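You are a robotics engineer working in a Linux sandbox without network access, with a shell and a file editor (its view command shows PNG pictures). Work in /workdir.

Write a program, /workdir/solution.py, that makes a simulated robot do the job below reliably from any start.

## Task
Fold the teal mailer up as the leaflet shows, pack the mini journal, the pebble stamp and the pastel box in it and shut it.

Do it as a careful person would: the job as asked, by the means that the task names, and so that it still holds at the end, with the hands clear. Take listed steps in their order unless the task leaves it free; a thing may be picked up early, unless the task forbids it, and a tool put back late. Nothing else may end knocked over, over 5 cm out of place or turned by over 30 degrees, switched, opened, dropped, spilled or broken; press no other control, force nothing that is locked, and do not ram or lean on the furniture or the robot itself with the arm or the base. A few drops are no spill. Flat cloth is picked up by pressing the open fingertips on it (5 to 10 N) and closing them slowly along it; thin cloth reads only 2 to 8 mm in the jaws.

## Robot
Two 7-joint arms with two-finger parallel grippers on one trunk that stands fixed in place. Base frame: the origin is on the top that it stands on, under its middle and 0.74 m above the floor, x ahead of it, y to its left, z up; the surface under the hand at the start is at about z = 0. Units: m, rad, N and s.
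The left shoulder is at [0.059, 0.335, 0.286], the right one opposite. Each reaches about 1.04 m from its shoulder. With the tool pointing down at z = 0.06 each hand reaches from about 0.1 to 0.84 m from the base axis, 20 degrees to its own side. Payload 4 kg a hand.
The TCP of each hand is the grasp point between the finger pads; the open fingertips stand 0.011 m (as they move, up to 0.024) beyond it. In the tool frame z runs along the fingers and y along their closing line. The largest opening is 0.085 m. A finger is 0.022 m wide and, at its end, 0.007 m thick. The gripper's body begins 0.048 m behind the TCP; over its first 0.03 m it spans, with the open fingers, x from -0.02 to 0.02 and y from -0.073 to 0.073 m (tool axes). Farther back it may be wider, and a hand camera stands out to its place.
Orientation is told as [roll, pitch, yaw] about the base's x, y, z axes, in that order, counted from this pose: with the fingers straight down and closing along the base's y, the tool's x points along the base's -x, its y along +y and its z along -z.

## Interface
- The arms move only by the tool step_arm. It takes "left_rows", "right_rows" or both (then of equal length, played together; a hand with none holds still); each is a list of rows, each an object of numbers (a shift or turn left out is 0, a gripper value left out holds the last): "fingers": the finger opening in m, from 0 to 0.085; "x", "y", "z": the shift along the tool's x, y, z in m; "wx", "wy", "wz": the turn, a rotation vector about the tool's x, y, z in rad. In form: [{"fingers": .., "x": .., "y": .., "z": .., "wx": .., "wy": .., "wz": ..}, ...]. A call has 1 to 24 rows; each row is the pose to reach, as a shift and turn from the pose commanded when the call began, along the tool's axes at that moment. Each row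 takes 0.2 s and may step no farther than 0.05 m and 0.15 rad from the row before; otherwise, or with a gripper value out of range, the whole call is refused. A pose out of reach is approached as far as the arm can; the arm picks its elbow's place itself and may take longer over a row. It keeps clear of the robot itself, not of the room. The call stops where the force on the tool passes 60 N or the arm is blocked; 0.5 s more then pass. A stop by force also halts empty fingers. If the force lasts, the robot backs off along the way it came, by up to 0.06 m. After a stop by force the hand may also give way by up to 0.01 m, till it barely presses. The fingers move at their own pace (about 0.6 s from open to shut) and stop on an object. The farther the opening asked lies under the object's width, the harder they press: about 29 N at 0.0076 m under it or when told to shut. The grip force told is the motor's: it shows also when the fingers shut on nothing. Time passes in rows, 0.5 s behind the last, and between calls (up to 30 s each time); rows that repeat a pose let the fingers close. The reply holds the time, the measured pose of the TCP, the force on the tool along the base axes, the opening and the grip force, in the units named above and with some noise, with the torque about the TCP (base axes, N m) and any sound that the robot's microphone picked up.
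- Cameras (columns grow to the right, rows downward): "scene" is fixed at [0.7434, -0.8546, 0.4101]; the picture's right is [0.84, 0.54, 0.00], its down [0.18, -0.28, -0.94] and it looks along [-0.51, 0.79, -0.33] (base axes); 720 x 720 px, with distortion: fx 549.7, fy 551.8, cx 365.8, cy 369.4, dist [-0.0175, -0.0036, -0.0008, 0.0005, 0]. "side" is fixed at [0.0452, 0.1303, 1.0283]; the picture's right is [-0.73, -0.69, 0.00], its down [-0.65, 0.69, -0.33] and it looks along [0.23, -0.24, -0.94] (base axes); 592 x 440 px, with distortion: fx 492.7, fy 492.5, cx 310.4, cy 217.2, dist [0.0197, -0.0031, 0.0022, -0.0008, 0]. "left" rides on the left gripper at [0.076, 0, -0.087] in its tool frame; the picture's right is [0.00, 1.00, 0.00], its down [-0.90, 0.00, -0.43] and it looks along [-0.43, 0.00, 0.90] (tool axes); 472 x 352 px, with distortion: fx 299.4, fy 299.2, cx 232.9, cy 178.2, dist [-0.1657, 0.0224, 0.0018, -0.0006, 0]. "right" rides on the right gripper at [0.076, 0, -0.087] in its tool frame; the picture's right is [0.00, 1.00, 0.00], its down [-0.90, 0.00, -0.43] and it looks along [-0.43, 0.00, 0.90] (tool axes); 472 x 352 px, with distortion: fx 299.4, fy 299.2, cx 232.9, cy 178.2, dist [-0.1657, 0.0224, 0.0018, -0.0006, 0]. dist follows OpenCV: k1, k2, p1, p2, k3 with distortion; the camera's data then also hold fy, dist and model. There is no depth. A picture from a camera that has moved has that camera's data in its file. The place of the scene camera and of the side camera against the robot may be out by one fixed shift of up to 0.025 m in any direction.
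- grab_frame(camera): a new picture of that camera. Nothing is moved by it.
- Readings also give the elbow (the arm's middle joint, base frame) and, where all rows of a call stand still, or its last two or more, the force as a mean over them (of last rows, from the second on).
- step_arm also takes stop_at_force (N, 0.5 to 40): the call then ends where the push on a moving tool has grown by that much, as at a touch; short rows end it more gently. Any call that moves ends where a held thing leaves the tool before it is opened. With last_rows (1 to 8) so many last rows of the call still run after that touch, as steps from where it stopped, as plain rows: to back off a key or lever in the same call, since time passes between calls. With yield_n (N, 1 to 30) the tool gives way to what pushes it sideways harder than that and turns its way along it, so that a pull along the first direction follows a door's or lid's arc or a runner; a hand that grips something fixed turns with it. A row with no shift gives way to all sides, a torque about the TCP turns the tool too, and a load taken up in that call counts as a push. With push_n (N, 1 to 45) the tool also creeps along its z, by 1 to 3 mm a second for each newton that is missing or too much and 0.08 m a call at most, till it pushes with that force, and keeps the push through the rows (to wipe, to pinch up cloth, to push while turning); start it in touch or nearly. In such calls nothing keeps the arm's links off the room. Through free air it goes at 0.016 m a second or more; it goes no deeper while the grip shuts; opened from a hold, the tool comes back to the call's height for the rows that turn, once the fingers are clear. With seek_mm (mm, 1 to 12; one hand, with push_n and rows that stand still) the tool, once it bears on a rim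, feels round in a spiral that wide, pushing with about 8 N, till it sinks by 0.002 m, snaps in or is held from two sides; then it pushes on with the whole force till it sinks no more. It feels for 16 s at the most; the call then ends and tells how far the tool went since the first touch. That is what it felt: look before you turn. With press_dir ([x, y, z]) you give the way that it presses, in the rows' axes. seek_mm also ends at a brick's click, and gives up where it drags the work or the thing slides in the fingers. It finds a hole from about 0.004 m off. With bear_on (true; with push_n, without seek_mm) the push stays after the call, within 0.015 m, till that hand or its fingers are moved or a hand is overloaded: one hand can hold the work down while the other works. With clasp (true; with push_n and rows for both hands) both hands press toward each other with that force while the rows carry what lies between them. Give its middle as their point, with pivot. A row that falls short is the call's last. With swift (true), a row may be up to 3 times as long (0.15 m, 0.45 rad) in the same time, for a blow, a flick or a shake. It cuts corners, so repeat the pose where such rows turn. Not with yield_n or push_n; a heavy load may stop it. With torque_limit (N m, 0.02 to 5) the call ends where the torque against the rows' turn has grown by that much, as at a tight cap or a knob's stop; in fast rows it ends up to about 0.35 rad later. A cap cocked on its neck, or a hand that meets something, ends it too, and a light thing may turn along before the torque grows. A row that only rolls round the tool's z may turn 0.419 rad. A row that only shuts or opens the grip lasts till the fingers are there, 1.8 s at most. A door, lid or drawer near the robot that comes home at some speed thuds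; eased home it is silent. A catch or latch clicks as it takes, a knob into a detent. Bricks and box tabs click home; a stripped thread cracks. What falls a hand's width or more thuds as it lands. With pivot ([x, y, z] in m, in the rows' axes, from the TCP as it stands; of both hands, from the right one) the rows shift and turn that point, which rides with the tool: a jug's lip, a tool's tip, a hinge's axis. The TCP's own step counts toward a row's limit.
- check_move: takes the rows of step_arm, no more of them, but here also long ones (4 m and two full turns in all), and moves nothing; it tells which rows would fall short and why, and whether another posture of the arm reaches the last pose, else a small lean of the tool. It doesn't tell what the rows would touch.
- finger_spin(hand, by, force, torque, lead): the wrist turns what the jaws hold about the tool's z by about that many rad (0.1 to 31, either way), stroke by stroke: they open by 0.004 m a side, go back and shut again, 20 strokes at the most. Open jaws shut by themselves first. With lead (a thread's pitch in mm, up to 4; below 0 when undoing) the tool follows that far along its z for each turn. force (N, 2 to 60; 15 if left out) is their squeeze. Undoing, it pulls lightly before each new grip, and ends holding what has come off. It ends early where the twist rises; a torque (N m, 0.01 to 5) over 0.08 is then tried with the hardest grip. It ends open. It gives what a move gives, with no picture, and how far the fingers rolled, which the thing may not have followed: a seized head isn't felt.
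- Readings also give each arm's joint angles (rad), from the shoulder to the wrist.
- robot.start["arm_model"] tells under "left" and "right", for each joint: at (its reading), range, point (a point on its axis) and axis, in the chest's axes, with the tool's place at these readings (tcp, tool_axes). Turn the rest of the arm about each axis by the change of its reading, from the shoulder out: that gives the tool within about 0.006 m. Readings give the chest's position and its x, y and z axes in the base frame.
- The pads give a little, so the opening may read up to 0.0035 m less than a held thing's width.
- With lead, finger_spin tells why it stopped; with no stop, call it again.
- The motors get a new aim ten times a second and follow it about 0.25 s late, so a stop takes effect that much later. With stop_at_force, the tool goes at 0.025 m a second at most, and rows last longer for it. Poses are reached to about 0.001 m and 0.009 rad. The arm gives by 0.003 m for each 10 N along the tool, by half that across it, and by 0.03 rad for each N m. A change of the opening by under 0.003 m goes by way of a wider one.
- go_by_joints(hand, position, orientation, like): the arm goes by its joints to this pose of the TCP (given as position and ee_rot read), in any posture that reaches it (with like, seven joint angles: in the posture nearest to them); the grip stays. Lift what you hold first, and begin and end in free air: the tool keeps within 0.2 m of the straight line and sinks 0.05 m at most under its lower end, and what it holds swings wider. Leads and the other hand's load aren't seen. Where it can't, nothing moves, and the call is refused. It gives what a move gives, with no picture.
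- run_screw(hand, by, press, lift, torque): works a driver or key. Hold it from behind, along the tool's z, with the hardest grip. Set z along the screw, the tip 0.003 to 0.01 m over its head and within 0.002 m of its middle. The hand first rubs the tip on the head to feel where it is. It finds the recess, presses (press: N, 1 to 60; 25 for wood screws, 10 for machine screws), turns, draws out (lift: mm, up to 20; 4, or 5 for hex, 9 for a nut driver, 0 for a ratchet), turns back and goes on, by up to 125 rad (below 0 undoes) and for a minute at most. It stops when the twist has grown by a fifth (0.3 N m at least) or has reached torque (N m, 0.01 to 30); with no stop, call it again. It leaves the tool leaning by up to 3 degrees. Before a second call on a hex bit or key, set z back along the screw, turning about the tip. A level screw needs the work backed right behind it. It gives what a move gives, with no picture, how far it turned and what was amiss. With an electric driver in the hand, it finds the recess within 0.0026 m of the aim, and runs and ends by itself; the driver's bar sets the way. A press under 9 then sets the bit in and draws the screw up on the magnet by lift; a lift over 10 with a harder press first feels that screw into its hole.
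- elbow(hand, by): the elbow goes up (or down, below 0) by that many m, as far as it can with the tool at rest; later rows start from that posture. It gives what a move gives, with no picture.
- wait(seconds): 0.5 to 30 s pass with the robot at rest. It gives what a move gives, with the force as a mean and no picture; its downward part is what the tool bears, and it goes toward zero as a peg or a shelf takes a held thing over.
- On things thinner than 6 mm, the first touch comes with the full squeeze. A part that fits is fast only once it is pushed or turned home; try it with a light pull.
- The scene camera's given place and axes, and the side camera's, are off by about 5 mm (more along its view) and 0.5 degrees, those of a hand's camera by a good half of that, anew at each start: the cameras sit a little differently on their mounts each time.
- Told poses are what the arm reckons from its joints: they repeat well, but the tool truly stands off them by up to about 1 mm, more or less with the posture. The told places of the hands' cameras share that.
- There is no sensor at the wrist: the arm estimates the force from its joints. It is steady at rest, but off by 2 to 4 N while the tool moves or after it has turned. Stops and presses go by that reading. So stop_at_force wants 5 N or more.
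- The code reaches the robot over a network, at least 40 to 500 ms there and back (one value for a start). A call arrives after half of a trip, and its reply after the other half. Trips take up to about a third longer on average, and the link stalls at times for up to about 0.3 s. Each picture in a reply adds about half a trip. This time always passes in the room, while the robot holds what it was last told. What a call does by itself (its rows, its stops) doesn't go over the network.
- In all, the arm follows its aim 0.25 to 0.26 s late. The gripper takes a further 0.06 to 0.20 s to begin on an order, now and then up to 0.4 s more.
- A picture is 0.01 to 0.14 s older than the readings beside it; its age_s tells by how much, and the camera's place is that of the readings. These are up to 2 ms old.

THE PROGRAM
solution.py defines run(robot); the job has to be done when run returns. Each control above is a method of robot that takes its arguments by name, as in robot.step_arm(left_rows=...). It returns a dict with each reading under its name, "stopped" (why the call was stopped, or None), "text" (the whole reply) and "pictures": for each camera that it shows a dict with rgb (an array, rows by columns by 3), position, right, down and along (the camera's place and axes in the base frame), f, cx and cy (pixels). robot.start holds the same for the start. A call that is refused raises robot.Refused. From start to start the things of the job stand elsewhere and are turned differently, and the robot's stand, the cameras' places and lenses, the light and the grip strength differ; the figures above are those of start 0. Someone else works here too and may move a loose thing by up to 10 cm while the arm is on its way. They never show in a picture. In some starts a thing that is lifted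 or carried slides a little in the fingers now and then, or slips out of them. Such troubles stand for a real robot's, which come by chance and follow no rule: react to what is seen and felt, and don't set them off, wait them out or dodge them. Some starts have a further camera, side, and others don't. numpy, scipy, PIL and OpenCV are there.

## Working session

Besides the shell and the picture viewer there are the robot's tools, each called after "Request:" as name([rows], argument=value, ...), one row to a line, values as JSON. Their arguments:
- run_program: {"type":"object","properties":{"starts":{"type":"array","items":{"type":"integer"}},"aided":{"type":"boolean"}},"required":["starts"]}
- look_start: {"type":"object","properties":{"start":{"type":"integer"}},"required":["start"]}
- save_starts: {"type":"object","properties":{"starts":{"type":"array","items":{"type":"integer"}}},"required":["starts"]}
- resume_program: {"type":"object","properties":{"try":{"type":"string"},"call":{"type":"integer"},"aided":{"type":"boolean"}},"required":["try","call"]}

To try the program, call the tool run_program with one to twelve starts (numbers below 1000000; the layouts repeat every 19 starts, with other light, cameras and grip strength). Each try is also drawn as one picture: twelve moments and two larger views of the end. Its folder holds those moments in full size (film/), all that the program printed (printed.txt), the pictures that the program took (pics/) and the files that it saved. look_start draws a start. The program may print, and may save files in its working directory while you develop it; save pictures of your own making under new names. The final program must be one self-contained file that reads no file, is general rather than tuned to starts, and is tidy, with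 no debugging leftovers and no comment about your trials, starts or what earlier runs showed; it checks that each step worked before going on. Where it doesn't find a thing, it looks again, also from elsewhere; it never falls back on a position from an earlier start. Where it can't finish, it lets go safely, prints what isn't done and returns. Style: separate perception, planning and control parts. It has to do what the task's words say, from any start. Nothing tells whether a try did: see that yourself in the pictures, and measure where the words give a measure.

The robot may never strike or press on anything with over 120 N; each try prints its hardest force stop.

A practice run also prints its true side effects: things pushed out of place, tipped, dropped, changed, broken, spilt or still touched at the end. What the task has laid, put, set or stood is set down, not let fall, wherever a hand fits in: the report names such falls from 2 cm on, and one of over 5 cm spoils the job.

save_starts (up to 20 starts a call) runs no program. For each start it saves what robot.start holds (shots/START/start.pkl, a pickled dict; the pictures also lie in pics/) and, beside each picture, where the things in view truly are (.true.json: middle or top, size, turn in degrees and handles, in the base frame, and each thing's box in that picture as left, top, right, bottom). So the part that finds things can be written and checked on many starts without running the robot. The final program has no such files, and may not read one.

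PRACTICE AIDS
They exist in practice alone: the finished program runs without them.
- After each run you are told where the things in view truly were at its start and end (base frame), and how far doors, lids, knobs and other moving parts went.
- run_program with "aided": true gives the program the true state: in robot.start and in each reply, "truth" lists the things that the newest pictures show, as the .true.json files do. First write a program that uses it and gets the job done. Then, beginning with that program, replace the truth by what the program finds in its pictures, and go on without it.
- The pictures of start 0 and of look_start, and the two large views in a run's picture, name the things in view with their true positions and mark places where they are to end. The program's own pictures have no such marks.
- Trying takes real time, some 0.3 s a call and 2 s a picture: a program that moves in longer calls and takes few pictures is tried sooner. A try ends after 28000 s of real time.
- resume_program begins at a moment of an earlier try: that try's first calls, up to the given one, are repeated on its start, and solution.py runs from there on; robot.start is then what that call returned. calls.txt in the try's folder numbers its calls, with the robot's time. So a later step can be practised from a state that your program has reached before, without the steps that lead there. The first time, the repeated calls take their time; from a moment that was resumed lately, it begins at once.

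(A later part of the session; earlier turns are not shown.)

View /workdir/tmp/scene0.png

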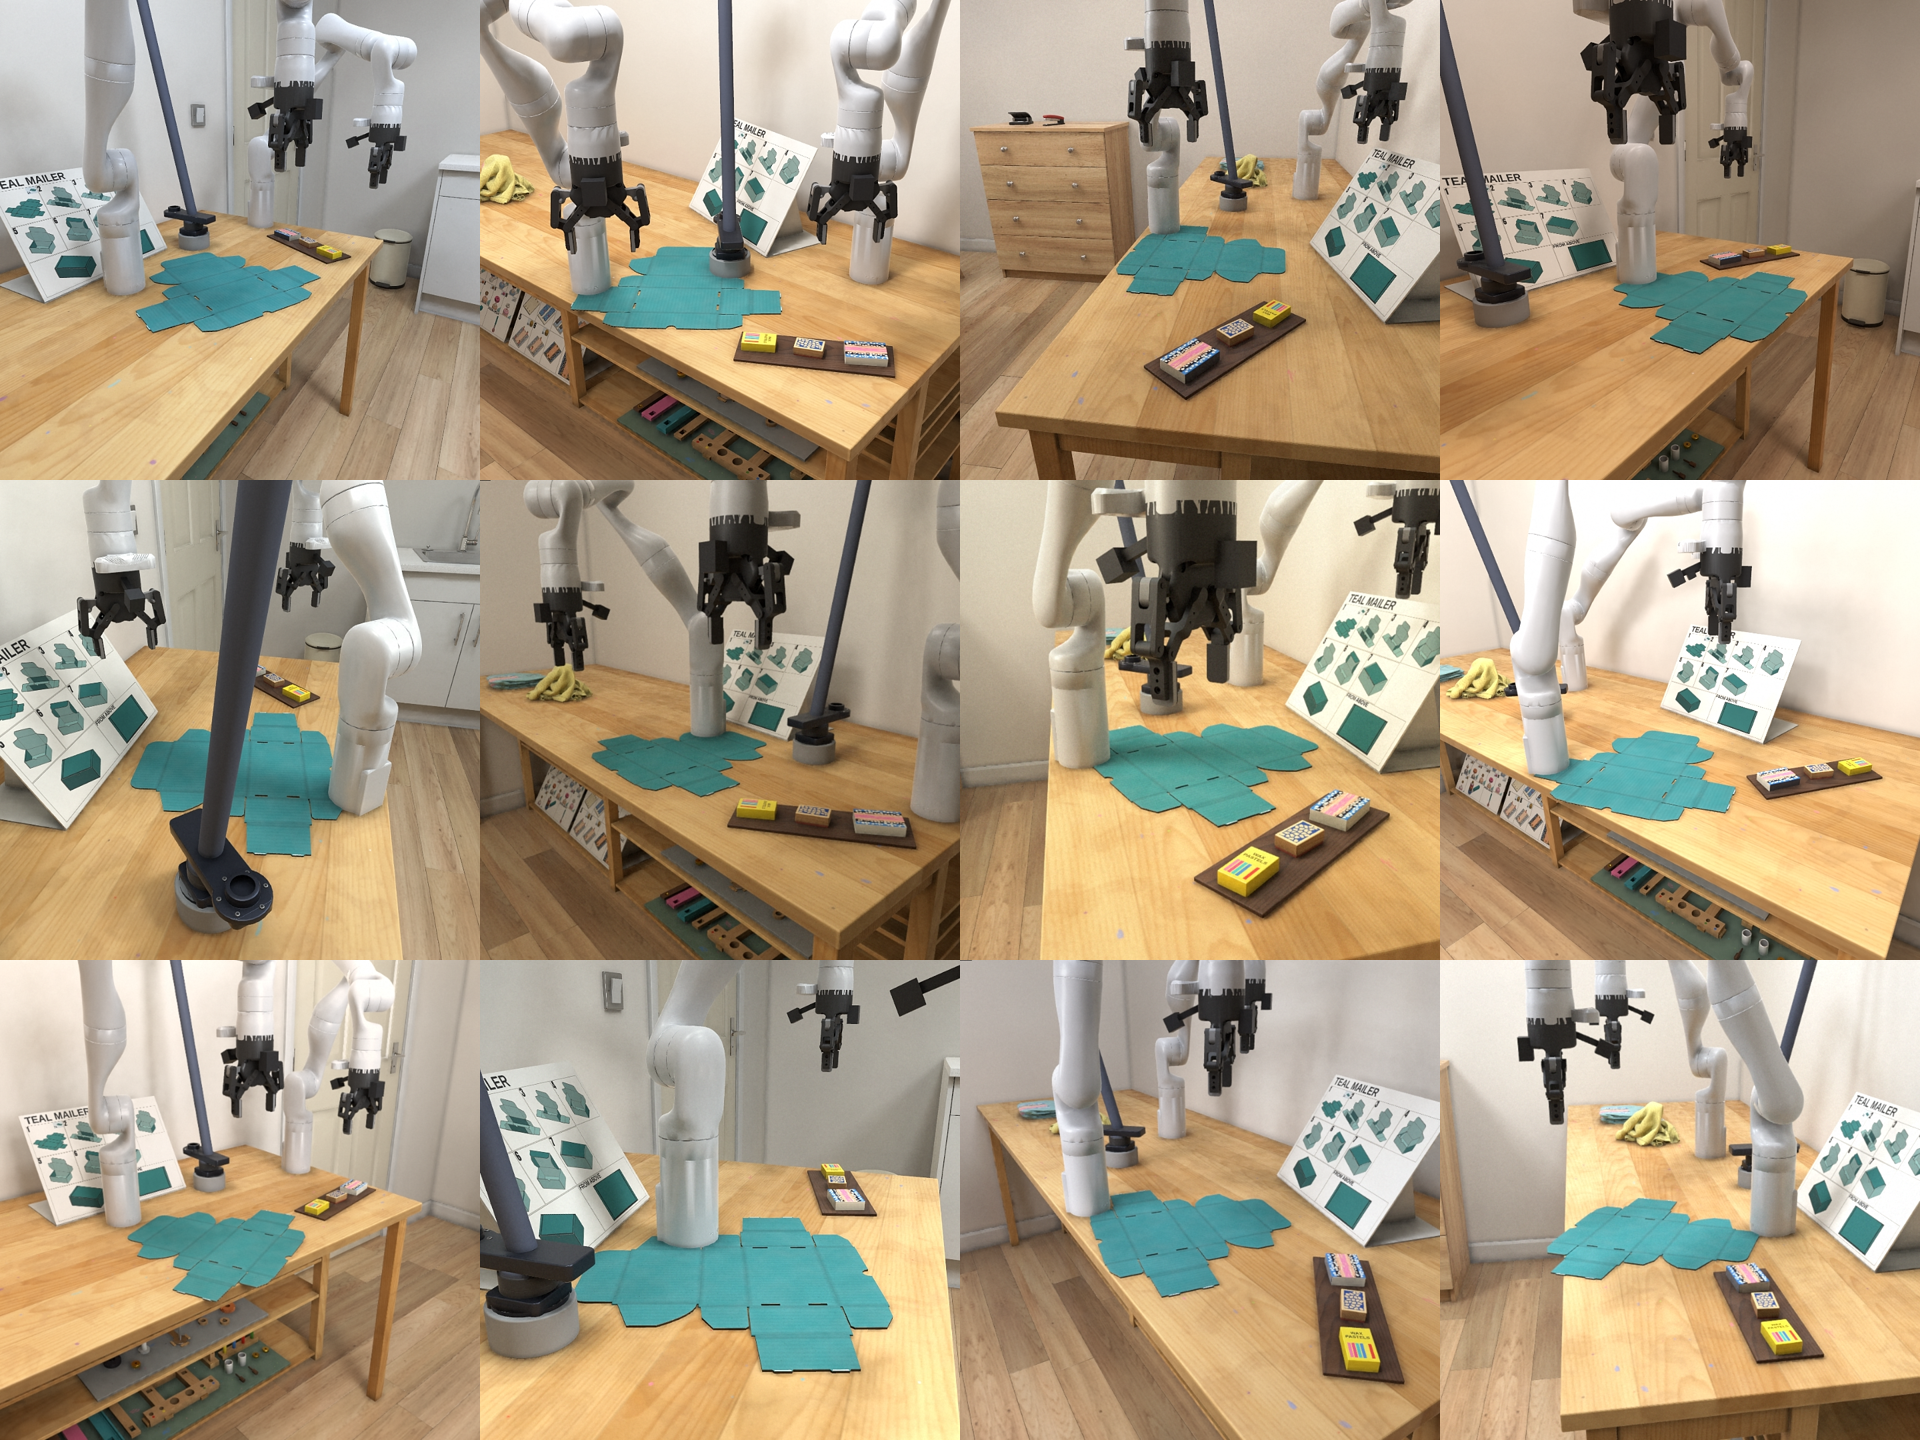

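View /workdir/tmp/side0.png

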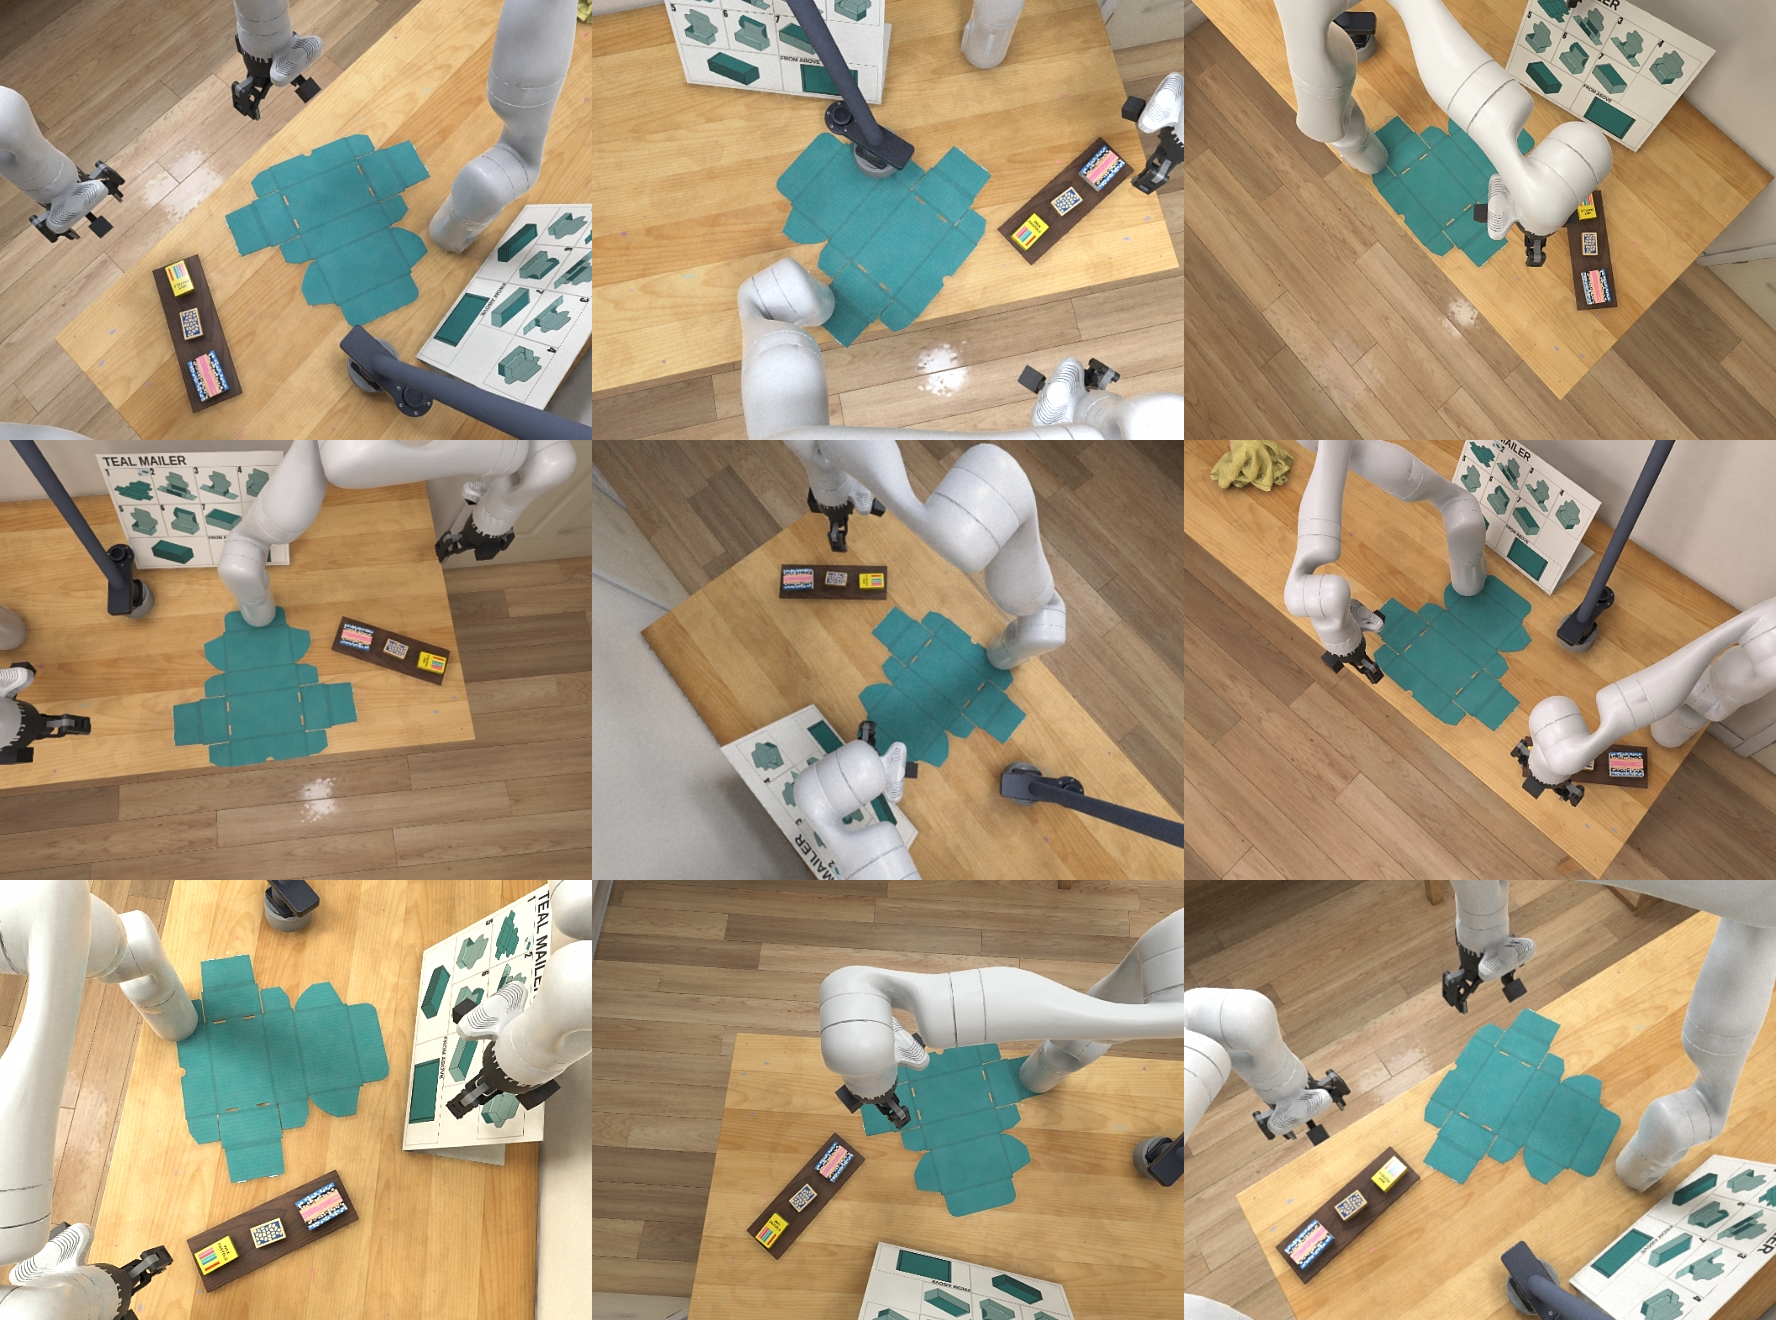

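View /workdir/tmp/side1.png

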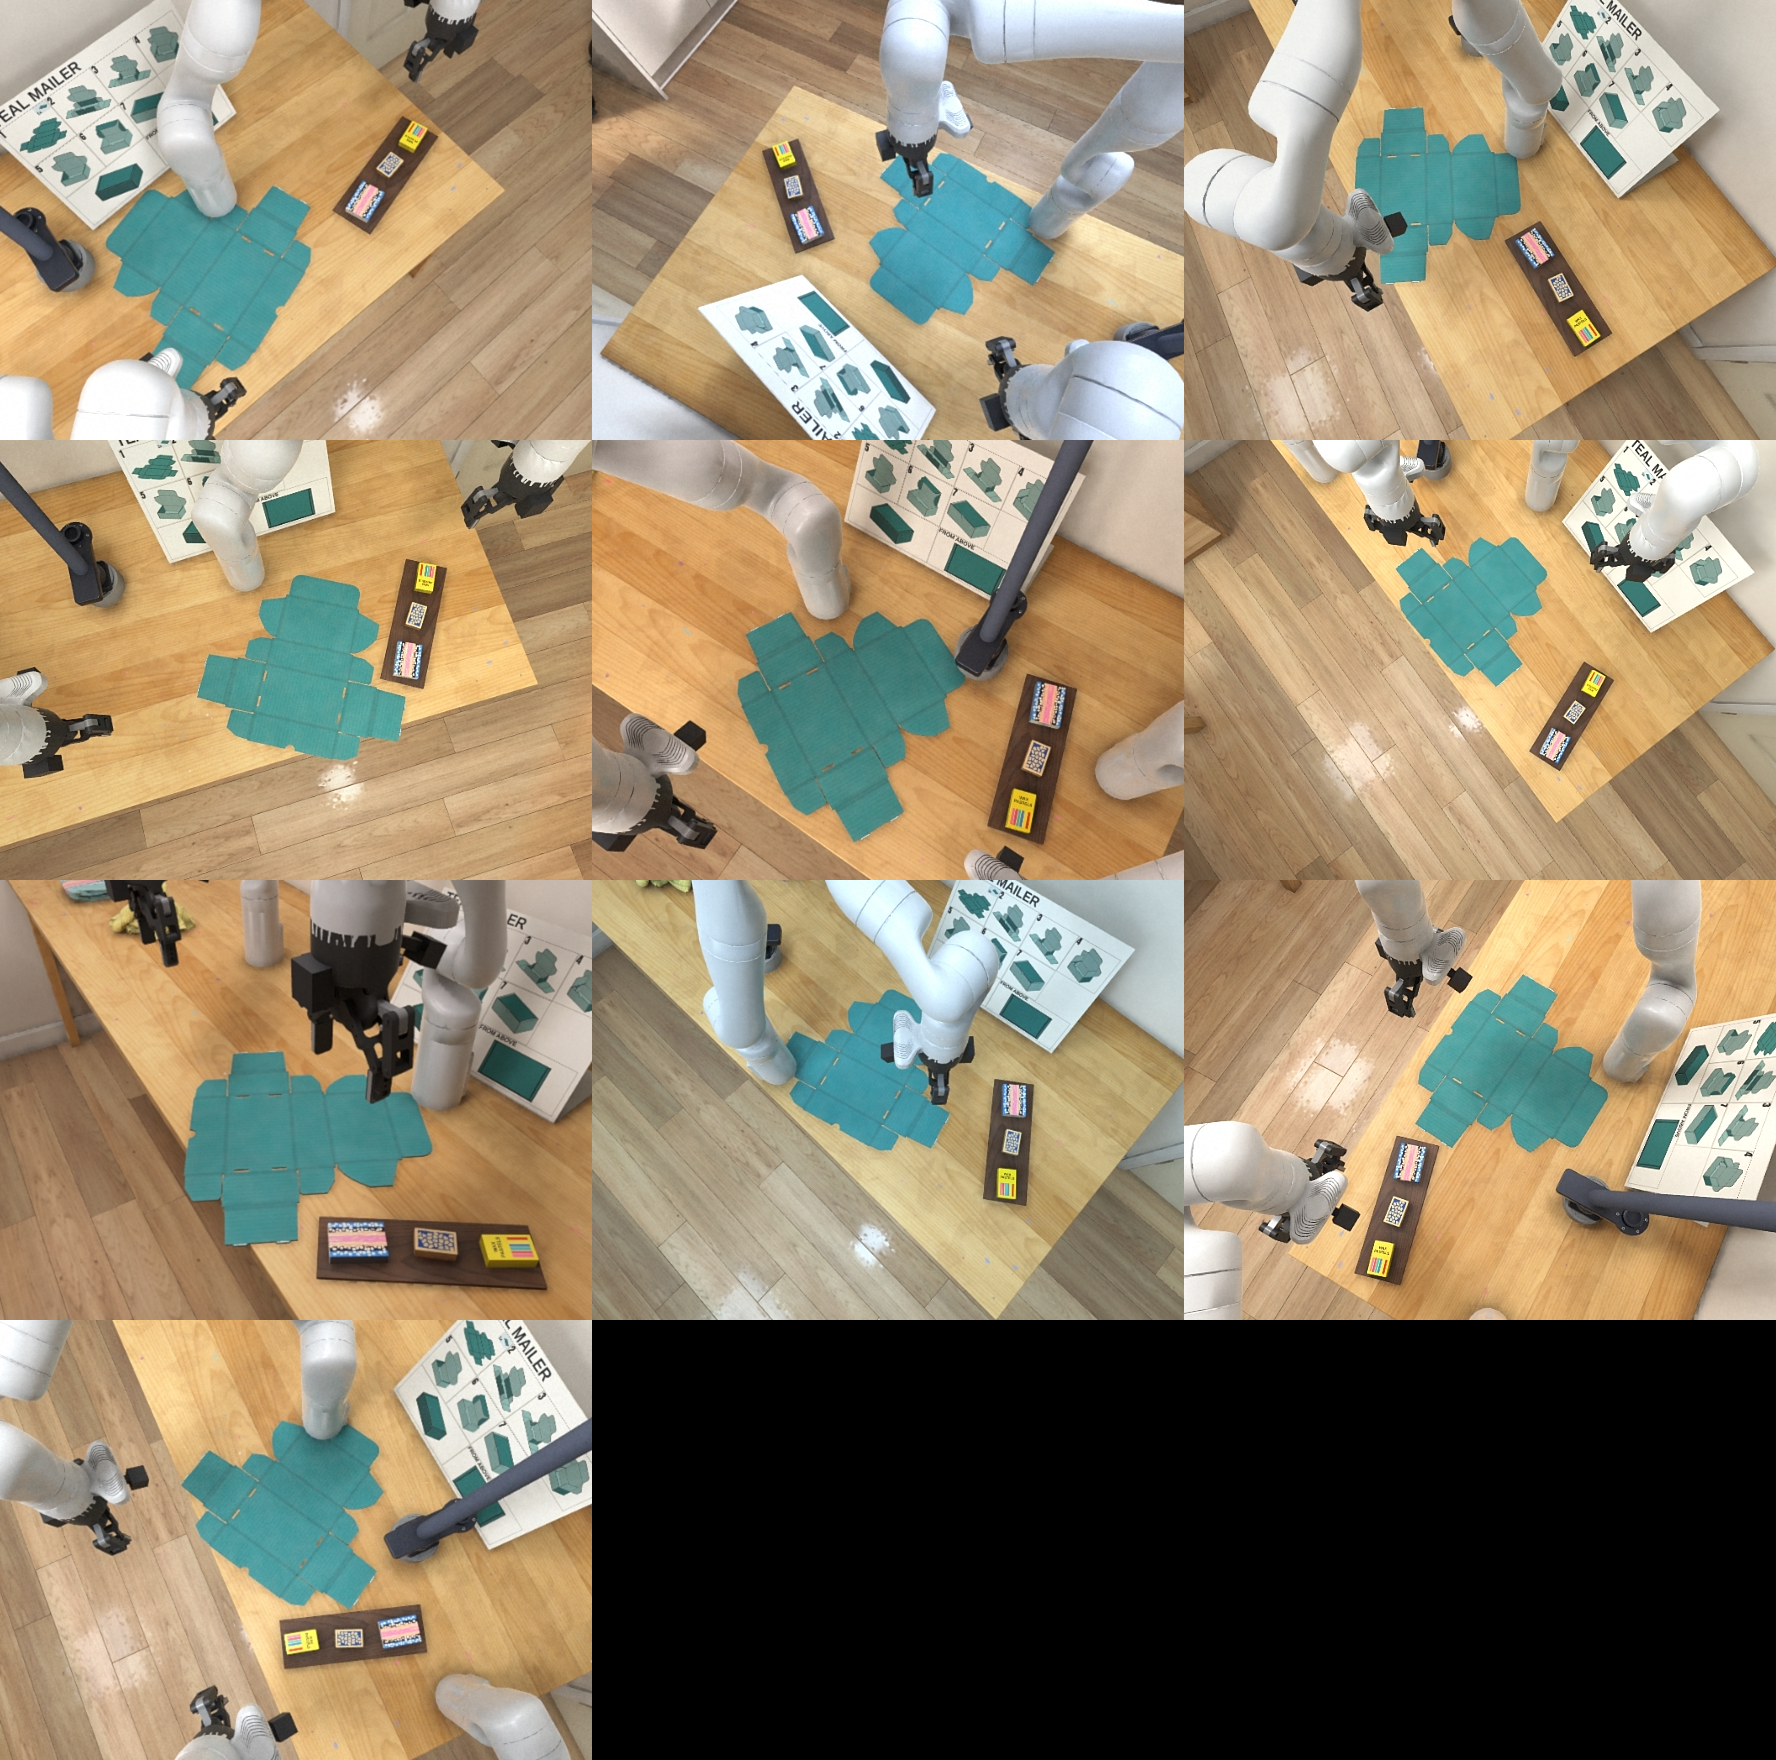

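```bash
cd /workdir; cat > tmp/tab.py <<'E'
import json,pickle,numpy as np
names=set()
for s in range(19):
    T={}
    for c in ['scene','side','left','right']:
        for t in json.load(open(f'shots/{s}/pics/000_{c}.true.json'))['things']:
            T[t['name']]=t
    names|=set(T)
    m=T['teal mailer']; fw=T['teal mailer front wall']
    d=np.array(fw['centre'][:2])-m['centre'][:2]
    st=pickle.load(open(f'shots/{s}/start.pkl','rb'))
    print(s,m['centre'],m['size'],'front dir %.0f'%np.degrees(np.arctan2(d[1],d[0])),'| board',T['narrow walnut board']['centre'],T['narrow walnut board']['yaw'],[ (T[k]['size']) for k in ['mini journal','pebble stamp','pastel box']], st['chest position'], st['arm_model']['left']['point'][0])
print(names)
E
python3 tmp/tab.py
python3 -c "
from PIL import Image
M=Image.new('RGB',(1800,900))
M.paste(Image.open('shots/6/pics/000_scene.png').crop((480,160,720,440)).resize((770,900),Image.LANCZOS),(0,0))
M.paste(Image.open('shots/3/pics/000_scene.png').crop((0,240,290,450)).resize((1030,746),Image.LANCZOS),(770,0))
M.save('tmp/leaf.png')"
```

```text
0 [0.308, -0.208, 0.002] [0.196, 0.113, 0.003] front dir -23 | board [0.307, 0.192, 0.003] 65.0 [[0.055, 0.078, 0.018], [0.036, 0.056, 0.019], [0.04, 0.066, 0.018]] [0.0001, -0.0001, 0.2857] [0.06, 0.33, -0.1283]
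1 [0.144, -0.129, 0.002] [0.196, 0.113, 0.003] front dir -7 | board [0.379, 0.133, 0.003] -15.0 [[0.055, 0.078, 0.018], [0.036, 0.056, 0.019], [0.04, 0.066, 0.018]] [-0.0, 0.0001, 0.2857] [0.06, 0.33, -0.1283]Traceback (most recent call last):
  File "/workdir/tmp/tab.py", line 9, in <module>
    m=T['teal mailer']; fw=T['teal mailer front wall']
                           ~^^^^^^^^^^^^^^^^^^^^^^^^^^
KeyError: 'teal mailer front wall'
```

View /workdir/tmp/leaf.png

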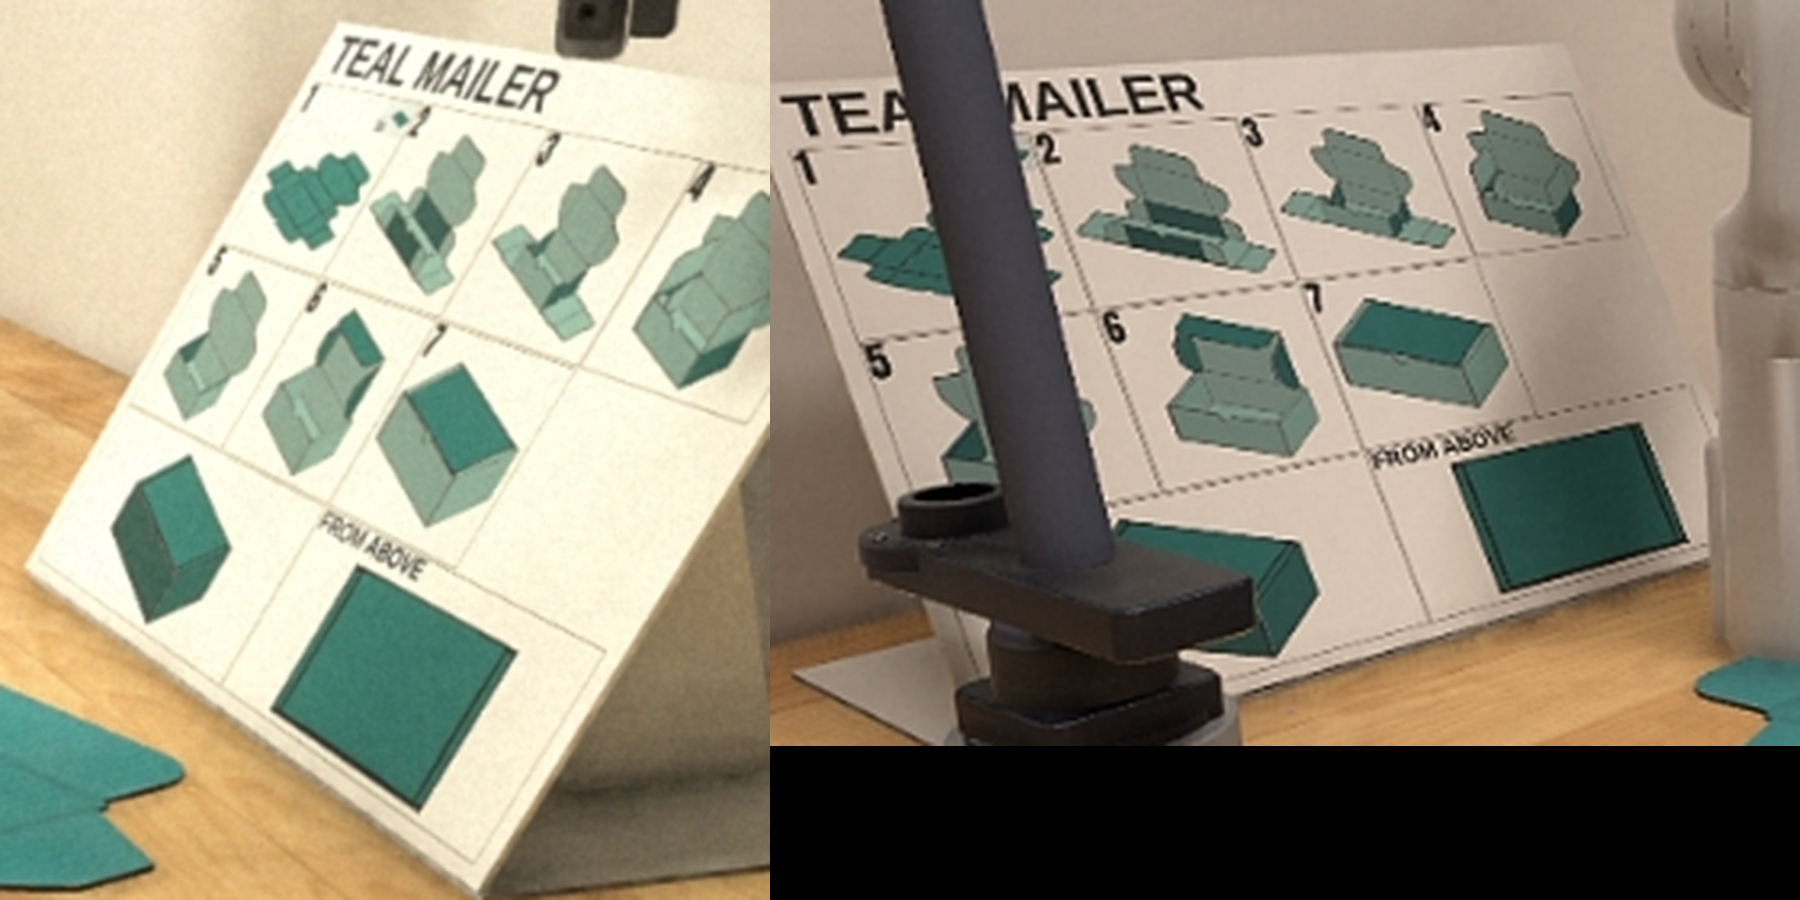

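```bash
cd /workdir; cat > tmp/tab.py <<'E'
import json,pickle,numpy as np
names={}
for s in range(19):
    T={}
    for c in ['scene','side','left','right']:
        for t in json.load(open(f'shots/{s}/pics/000_{c}.true.json'))['things']:
            T[t['name']]=t
    m=T['teal mailer']; ins=T['teal mailer inside']
    # front direction
    angs=[]
    for k,t in T.items():
        if 'axis' in t and 'mailer' in k:
            a=np.array(t['axis'])
            if 'right' in k: d=a[:2]
            elif 'left' in k: d=-a[:2]
            else: continue
            angs.append(d)
    d=np.mean(angs,0); th=np.arctan2(d[1],d[0])
    R=np.array([[np.cos(th),np.sin(th)],[-np.sin(th),np.cos(th)]])
    for k,t in T.items():
        e={kk:np.round(R@(np.array(t[kk][:2])-m['centre'][:2]),4) for kk in ['centre','pivot','top'] if kk in t}
        if 'handles' in t: e['h']=np.round(R@(np.array(t['handles'][0][:2])-m['centre'][:2]),4)
        if 'shut_open' in t: e['so']=np.array(t['shut_open'])
        names.setdefault(k,[]).append(e)
    st=pickle.load(open(f'shots/{s}/start.pkl','rb'))
    print(s,m['centre'][:2],'front %.0f'%np.degrees(th),'| board',T['narrow walnut board']['centre'][:2],T['narrow walnut board']['yaw'],[(k,T[k].get('centre'),T[k].get('size'),T[k].get('yaw')) for k in T if 'mailer' not in k and k not in ['mini journal','pebble stamp','pastel box','narrow walnut board']], m['size'])
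for k,v in names.items():
    print(k,len(v),{kk:np.round(np.mean([e[kk] for e in v if kk in e],0),4).tolist() for kk in v[0]})
E
python3 tmp/tab.py
```

```text
0 [0.308, -0.208] front -23 | board [0.307, 0.192] 65.0 [] [0.196, 0.113, 0.003]
1 [0.144, -0.129] front -7 | board [0.379, 0.133] -15.0 [] [0.196, 0.113, 0.003]
2 [0.239, -0.412] front -137 | board [0.637, -0.559] -174.0 [('leaflet', [0.638, -0.106, 0.133], [0.42, 0.193, 0.265], -32.0)] [0.196, 0.113, 0.003]
3 [0.339, 0.327] front 2 | board [0.205, 0.669] 155.0 [] [0.196, 0.113, 0.003]
4 [0.208, -0.259] front -125 | board [0.547, -0.484] -85.0 [('leaflet', [0.466, 0.074, 0.133], [0.42, 0.193, 0.265], -43.0)] [0.196, 0.113, 0.003]
5 [0.287, -0.229] front -1 | board [0.26, 0.218] 35.0 [] [0.196, 0.113, 0.003]
6 [0.212, -0.277] front -117 | board [0.509, -0.414] -12.0 [('leaflet', [0.461, 0.083, 0.133], [0.42, 0.193, 0.265], -46.0)] [0.196, 0.113, 0.003]
7 [0.256, -0.434] front -117 | board [0.675, -0.482] 98.0 [('leaflet', [0.57, -0.063, 0.133], [0.42, 0.193, 0.265], -54.0)] [0.196, 0.113, 0.003]
8 [0.388, -0.19] front 25 | board [0.335, 0.218] 10.0 [] [0.196, 0.113, 0.003]
9 [0.238, 0.247] front 19 | board [0.254, 0.67] -164.0 [] [0.196, 0.113, 0.003]Traceback (most recent call last):
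  File "/workdir/tmp/tab.py", line 26, in <module>
    print(s,m['centre'][:2],'front %.0f'%np.degrees(th),'| board',T['narrow walnut board']['centre'][:2],T['narrow walnut board']['yaw'],[(k,T[k].get('centre'),T[k].get('size'),T[k].get('yaw')) for k in T if 'mailer' not in k and k not in ['mini journal','pebble stamp','pastel box','narrow walnut board']], m['size'])
                                                                  ~^^^^^^^^^^^^^^^^^^^^^^^
KeyError: 'narrow walnut board'
```

```bash
cd /workdir; sed -i "s/'| board',T\['narrow walnut board'\]\['centre'\]\[:2\],T\['narrow walnut board'\]\['yaw'\]/'| items',[(T[k]['centre'][:2],T[k]['yaw']) for k in ['mini journal','pebble stamp','pastel box']]/" tmp/tab.py; python3 tmp/tab.py
```

```text
0 [0.308, -0.208] front -23 | items [([0.22, 0.233], 69.0), ([0.317, 0.19], 60.0), ([0.404, 0.144], 68.0)] [] [0.196, 0.113, 0.003]
1 [0.144, -0.129] front -7 | items [([0.404, 0.225], -11.0), ([0.378, 0.123], -20.0), ([0.348, 0.029], -12.0)] [] [0.196, 0.113, 0.003]
2 [0.239, -0.412] front -137 | items [([0.648, -0.654], -170.0), ([0.634, -0.549], -179.0), ([0.627, -0.451], -171.0)] [('leaflet', [0.638, -0.106, 0.133], [0.42, 0.193, 0.265], -32.0)] [0.196, 0.113, 0.003]
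3 [0.339, 0.327] front 2 | items [([0.165, 0.582], 159.0), ([0.207, 0.679], 150.0), ([0.252, 0.767], 158.0)] [] [0.196, 0.113, 0.003]
4 [0.208, -0.259] front -125 | items [([0.643, -0.475], -81.0), ([0.538, -0.487], -90.0), ([0.44, -0.491], -82.0)] [('leaflet', [0.466, 0.074, 0.133], [0.42, 0.193, 0.265], -43.0)] [0.196, 0.113, 0.003]
5 [0.287, -0.229] front -1 | items [([0.205, 0.297], 39.0), ([0.267, 0.211], 30.0), ([0.319, 0.128], 38.0)] [] [0.196, 0.113, 0.003]
6 [0.212, -0.277] front -117 | items [([0.529, -0.32], -8.0), ([0.508, -0.424], -17.0), ([0.484, -0.519], -9.0)] [('leaflet', [0.461, 0.083, 0.133], [0.42, 0.193, 0.265], -46.0)] [0.196, 0.113, 0.003]
7 [0.256, -0.434] front -117 | items [([0.58, -0.495], 102.0), ([0.685, -0.478], 93.0), ([0.782, -0.468], 101.0)] [('leaflet', [0.57, -0.063, 0.133], [0.42, 0.193, 0.265], -54.0)] [0.196, 0.113, 0.003]
8 [0.388, -0.19] front 25 | items [([0.319, 0.313], 14.0), ([0.338, 0.209], 5.0), ([0.351, 0.112], 13.0)] [] [0.196, 0.113, 0.003]
9 [0.238, 0.247] front 19 | items [([0.28, 0.578], -160.0), ([0.249, 0.679], -169.0), ([0.227, 0.775], -161.0)] [] [0.196, 0.113, 0.003]
10 [0.246, -0.412] front -146 | items [([0.622, -0.499], 8.0), ([0.631, -0.605], -1.0), ([0.634, -0.703], 7.0)] [] [0.196, 0.113, 0.003]
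11 [0.381, 0.294] front -26 | items [([0.183, 0.587], -176.0), ([0.181, 0.693], 175.0), ([0.185, 0.791], -177.0)] [] [0.196, 0.113, 0.003]
12 [0.383, 0.375] front -29 | items [([0.372, 0.629], -116.0), ([0.279, 0.68], -125.0), ([0.197, 0.733], -117.0)] [] [0.196, 0.113, 0.003]
13 [0.272, -0.194] front -27 | items [([0.021, 0.157], 108.0), ([0.124, 0.185], 99.0), ([0.22, 0.206], 107.0)] [] [0.196, 0.113, 0.003]
14 [0.456, 0.138] front -41 | items [([0.784, 0.46], -111.0), ([0.687, 0.502], -120.0), ([0.599, 0.546], -112.0)] [('leaflet', [0.213, 0.62, 0.133], [0.42, 0.193, 0.265], 44.0)] [0.196, 0.113, 0.003]
15 [0.383, 0.242] front -28 | items [([0.384, 0.523], -121.0), ([0.297, 0.583], -130.0), ([0.219, 0.643], -122.0)] [] [0.196, 0.113, 0.003]
16 [0.269, -0.389] front -121 | items [([0.65, -0.439], -7.0), ([0.632, -0.543], -16.0), ([0.61, -0.639], -8.0)] [] [0.196, 0.113, 0.003]
17 [0.345, -0.194] front -5 | items [([0.374, 0.113], -161.0), ([0.345, 0.215], -170.0), ([0.323, 0.311], -162.0)] [] [0.196, 0.113, 0.003]
18 [0.254, -0.146] front 29 | items [([0.113, 0.161], 76.0), ([0.214, 0.13], 67.0), ([0.306, 0.096], 75.0)] [] [0.196, 0.113, 0.003]
teal mailer 19 {'centre': [0.0, 0.0]}
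mini journal 19 {'centre': [-0.09, 0.3398]}
teal mailer inside 19 {'top': [-0.004, -0.0]}
pebble stamp 19 {'centre': [-0.083, 0.348]}
pastel box 19 {'centre': [-0.0762, 0.3551]}
teal mailer right front ear 15 {'centre': [0.0868, 0.1199], 'pivot': [0.0889, 0.0948], 'h': [0.0828, 0.1392], 'so': [90.0, 0.0]}
narrow walnut board 16 {'centre': [-0.0603, 0.346]}
teal mailer front wall 13 {'centre': [0.0879, -0.0001], 'pivot': [0.0566, 0.0001], 'so': [90.0, 0.0]}
teal mailer right inner wall 14 {'centre': [0.0001, 0.199], 'pivot': [0.0001, 0.1681], 'h': [0.0001, 0.2224], 'so': [90.0, 0.0]}
teal mailer right outer wall 12 {'centre': [0.0003, 0.13], 'pivot': [0.0001, 0.0982], 'so': [90.0, 0.0]}
teal mailer right wall top 15 {'centre': [0.0002, 0.1648], 'pivot': [0.0002, 0.1612], 'so': [90.0, 0.0]}
teal mailer right back ear 12 {'centre': [-0.0867, 0.12], 'pivot': [-0.0887, 0.0948], 'h': [-0.0826, 0.1393], 'so': [90.0, 0.0]}
teal mailer left front ear 13 {'centre': [0.0866, -0.12], 'pivot': [0.0887, -0.0951], 'h': [0.0826, -0.1395], 'so': [90.0, 0.0]}
teal mailer back wall 14 {'centre': [-0.0881, 0.0002], 'pivot': [-0.0564, -0.0], 'so': [90.0, 0.0]}
teal mailer left outer wall 12 {'centre': [-0.0002, -0.1299], 'pivot': [-0.0001, -0.0982], 'so': [90.0, 0.0]}
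teal mailer left wall top 11 {'centre': [-0.0003, -0.1649], 'pivot': [-0.0003, -0.1613], 'so': [90.0, 0.0]}
leaflet 5 {'centre': [-0.466, 0.0865]}
teal mailer tuck flap 6 {'centre': [-0.2572, -0.0], 'pivot': [-0.2293, 0.0002], 'h': [-0.2772, 0.0], 'so': [90.0, 0.0]}
teal mailer right lid wing 10 {'centre': [-0.1748, 0.1107], 'pivot': [-0.1726, 0.0874], 'h': [-0.186, 0.1333], 'so': [90.0, 0.0]}
teal mailer left lid wing 7 {'centre': [-0.1747, -0.1104], 'pivot': [-0.1727, -0.087], 'h': [-0.186, -0.1329], 'so': [90.0, 0.0]}
teal mailer left inner wall 8 {'centre': [-0.0004, -0.1993], 'pivot': [-0.0003, -0.1681], 'h': [-0.0005, -0.2224], 'so': [90.0, 0.0]}
teal mailer left back ear 11 {'centre': [-0.0868, -0.1198], 'pivot': [-0.0889, -0.0948], 'h': [-0.0828, -0.1392], 'so': [90.0, 0.0]}
teal mailer lid 7 {'centre': [-0.1743, 0.0001], 'pivot': [-0.1195, 0.0002], 'so': [90.0, 0.0]}
```

```bash
mkdir -p /workdir/dev && cd /workdir/dev && cat > lib0.py <<'E'
import numpy as np, cv2, pickle, time
from scipy.spatial.transform import Rotation as Rot
R0 = np.diag([-1.0, 1.0, -1.0])
UP = np.array([0, 0, 1.0])
def unit(v):
    v = np.asarray(v, float); return v / np.linalg.norm(v)
def rotv(v): return Rot.from_rotvec(np.asarray(v, float)).as_matrix()
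def rotz(a): return rotv([0, 0, a])
def logr(R): return Rot.from_matrix(R).as_rotvec()
def frame(z, x):
    z = unit(z); x = np.asarray(x, float); x = unit(x - z * (x @ z))
    return np.column_stack([x, np.cross(z, x), z])
rad = np.radians
class Rig:
    def __init__(s, robot):
        s.robot = robot; s.last = robot.start; s.n = 0
        s.cmd = {h: s.pose(h) for h in ('left', 'right')}
        s.truth = {}
        s.note(robot.start)
    def note(s, r):
        t = r.get('truth')
        if t:
            for x in (t['things'] if isinstance(t, dict) else t): s.truth[x['name']] = dict(x, t=r.get('time'))
    def pose(s, h):
        return (np.array(s.last[h + '_position'], float), Rot.from_euler('xyz', s.last[h + '_ee_rot']).as_matrix() @ R0)
    def force(s, h): return np.array(s.last[h + '_force'], float)
    def play(s, tracks, **opt):
        """tracks: hand -> list of (p, R, fingers or None), one per row"""
        n = max(len(t) for t in tracks.values())
        tracks = {h: t + [t[-1]] * (n - len(t)) for h, t in tracks.items()}
        for i in range(0, n, 24):
            args = {}
            for h, t in tracks.items():
                p0, Rc = s.cmd[h]; rows = []
                for p, R, f in t[i:i + 24]:
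                    d = Rc.T @ (p - p0); w = logr(Rc.T @ R)
                    row = dict(zip(('x', 'y', 'z', 'wx', 'wy', 'wz'), map(float, [*d, *w])))
                    if f is not None: row['fingers'] = float(f)
                    rows.append(row)
                args[h + '_rows'] = rows
            r = s.robot.step_arm(**args, **opt); s.last = r; s.n += 1; s.note(r)
            for h, t in tracks.items():
                s.cmd[h] = t[min(i + 23, n - 1)][:2]
            if r['stopped'] or 'push_n' in opt or 'yield_n' in opt:
                for h in tracks: s.cmd[h] = s.pose(h)
            for h in tracks:
                e = s.pose(h)[0] - s.cmd[h][0]; a = np.linalg.norm(logr(s.pose(h)[1].T @ s.cmd[h][1]))
                if np.linalg.norm(e) > 0.006 or a > 0.04: print('  !! off', h, e.round(4), round(a, 3), extra(r))
            if r['stopped']:
                print('  stopped:', r['stopped']); return r
        return r
    def path(s, h, wps, v=0.03, w=0.12, start=None):
        p, R = start or s.cmd[h]; out = []
        for wp in wps:
            q, Q = np.asarray(wp[0], float), wp[1]; f = wp[2] if len(wp) > 2 else None
            dw = logr(R.T @ Q)
            n = int(max(1, np.ceil(np.linalg.norm(q - p) / v - 1e-6), np.ceil(np.linalg.norm(dw) / w)))
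            out += [(p + (q - p) * k / n, R @ rotv(dw * k / n), f) for k in range(1, n + 1)]
            p, R = q, Q
        return out
    def move(s, h, wps, v=0.03, w=0.12, **opt):
        return s.play({h: s.path(h, wps, v, w)}, **opt)
    def grab(s, cam, name=None):
        r = s.robot.grab_frame(camera=cam); s.note(r); s.n += 1
        pic = r['pictures'][cam]
        if name: pickle.dump(dict(pic=pic, truth=r.get('truth'), r={k: v for k, v in r.items() if k != 'pictures'}), open(name + '.pkl', 'wb'))
        return pic
    def angles(s):
        t = max(x['t'] or 0 for x in s.truth.values())
        m = s.truth.get('teal mailer')
        return ' '.join('%s=%.0f%s' % (''.join(w[0] for w in k.split()[2:]), x['now'], '' if x['t'] == t else '?') for k, x in sorted(s.truth.items()) if 'now' in x) + ' | %s %s tilt %s' % (m['centre'], m['yaw'], m.get('tilt'))
    def true_box(s):
        T = s.truth; m = T['teal mailer']; c = np.array(m['centre'][:2])
        P = {'front wall': (0.0565, 0), 'back wall': (-0.0565, 0), 'right outer wall': (0, 0.0982), 'left outer wall': (0, -0.0982)}
        num = 0
        for k, q in P.items():
            x = T.get('teal mailer ' + k)
            if x and x['t'] == m['t']:
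                d = np.array(x['pivot'][:2]) - c; num += complex(*d) * complex(*q).conjugate()
        return Box(c[0], c[1], np.angle(num))
class Box:
    def __init__(s, x, y, th): s.o = np.array([x, y, 0.0]); s.th = th; s.R = rotz(th)
    def p(s, x, y=None, z=None): return s.o + s.R @ (np.array([x, y, z], float) if y is not None else np.asarray(x, float))
    def d(s, v): return s.R @ np.asarray(v, float)
    def loc(s, p): return s.R.T @ (np.asarray(p) - s.o)
    def fr(s, z, x): return s.R @ frame(z, x)
def extra(r):
    return [l for l in r['text'].split('\n') if not l.startswith(('left_', 'right_', 'chest', 'time'))]
E
cat > e1.py <<'E'
def run(robot):
    g = Rig(robot); B = g.true_box(); print(B.o, B.th)
    print(type(robot.start['truth']))
    t = time.time()
    Rl = rotv([0, rad(25.5), 0]) @ R0
    r = g.move('left', [([0.45, 0.35, 0.25], R0, 0.0)])
    print(time.time() - t, r.keys(), r['text'], list(r['pictures']), len(r.get('truth') or []))
    i = 0
    for x, y in [(0.04, 0.16), (0.04, 0), (0.04, -0.16), (-0.09, 0.14), (-0.09, 0.0), (-0.13, 0.05)]:
        cam = B.p(x, y, 0.2 if i < 5 else 0.3)
        r = g.move('right', [(cam - Rl @ [0.076, 0, -0.087], Rl)])
        print(extra(r))
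        t = time.time(); g.grab('right', 'v%d' % i); i += 1; print(time.time() - t)
    r = robot.grab_frame(camera='left'); print(r.keys(), r['text'])
    # look at the left gripper with the right camera
    Rr = frame([0, 1, -0.45], [0, 0, 1])
    Rr = frame([0.0, 0.9, 0.0], [0, 0, 1])
    g.move('right', [([0.42, -0.12, 0.3], R0)])
    r = robot.go_by_joints(hand='right', position=[0.45, -0.12, 0.3], orientation=list(Rot.from_matrix(Rr @ R0).as_euler('xyz')))
    g.last = r; g.cmd['right'] = g.pose('right'); print(r['text'])
    for k, (yaw, f) in enumerate([(0, 0), (90, 0), (90, 0.04), (90, 0.085)]):
        g.move('left', [([0.45, 0.12, 0.17], rotz(rad(yaw)) @ R0, f)] * 4)
        g.grab('right', 'g%d' % k); print(g.last['text'])
E
cat lib0.py e1.py > ../solution.py
```

```text
(no output)
```

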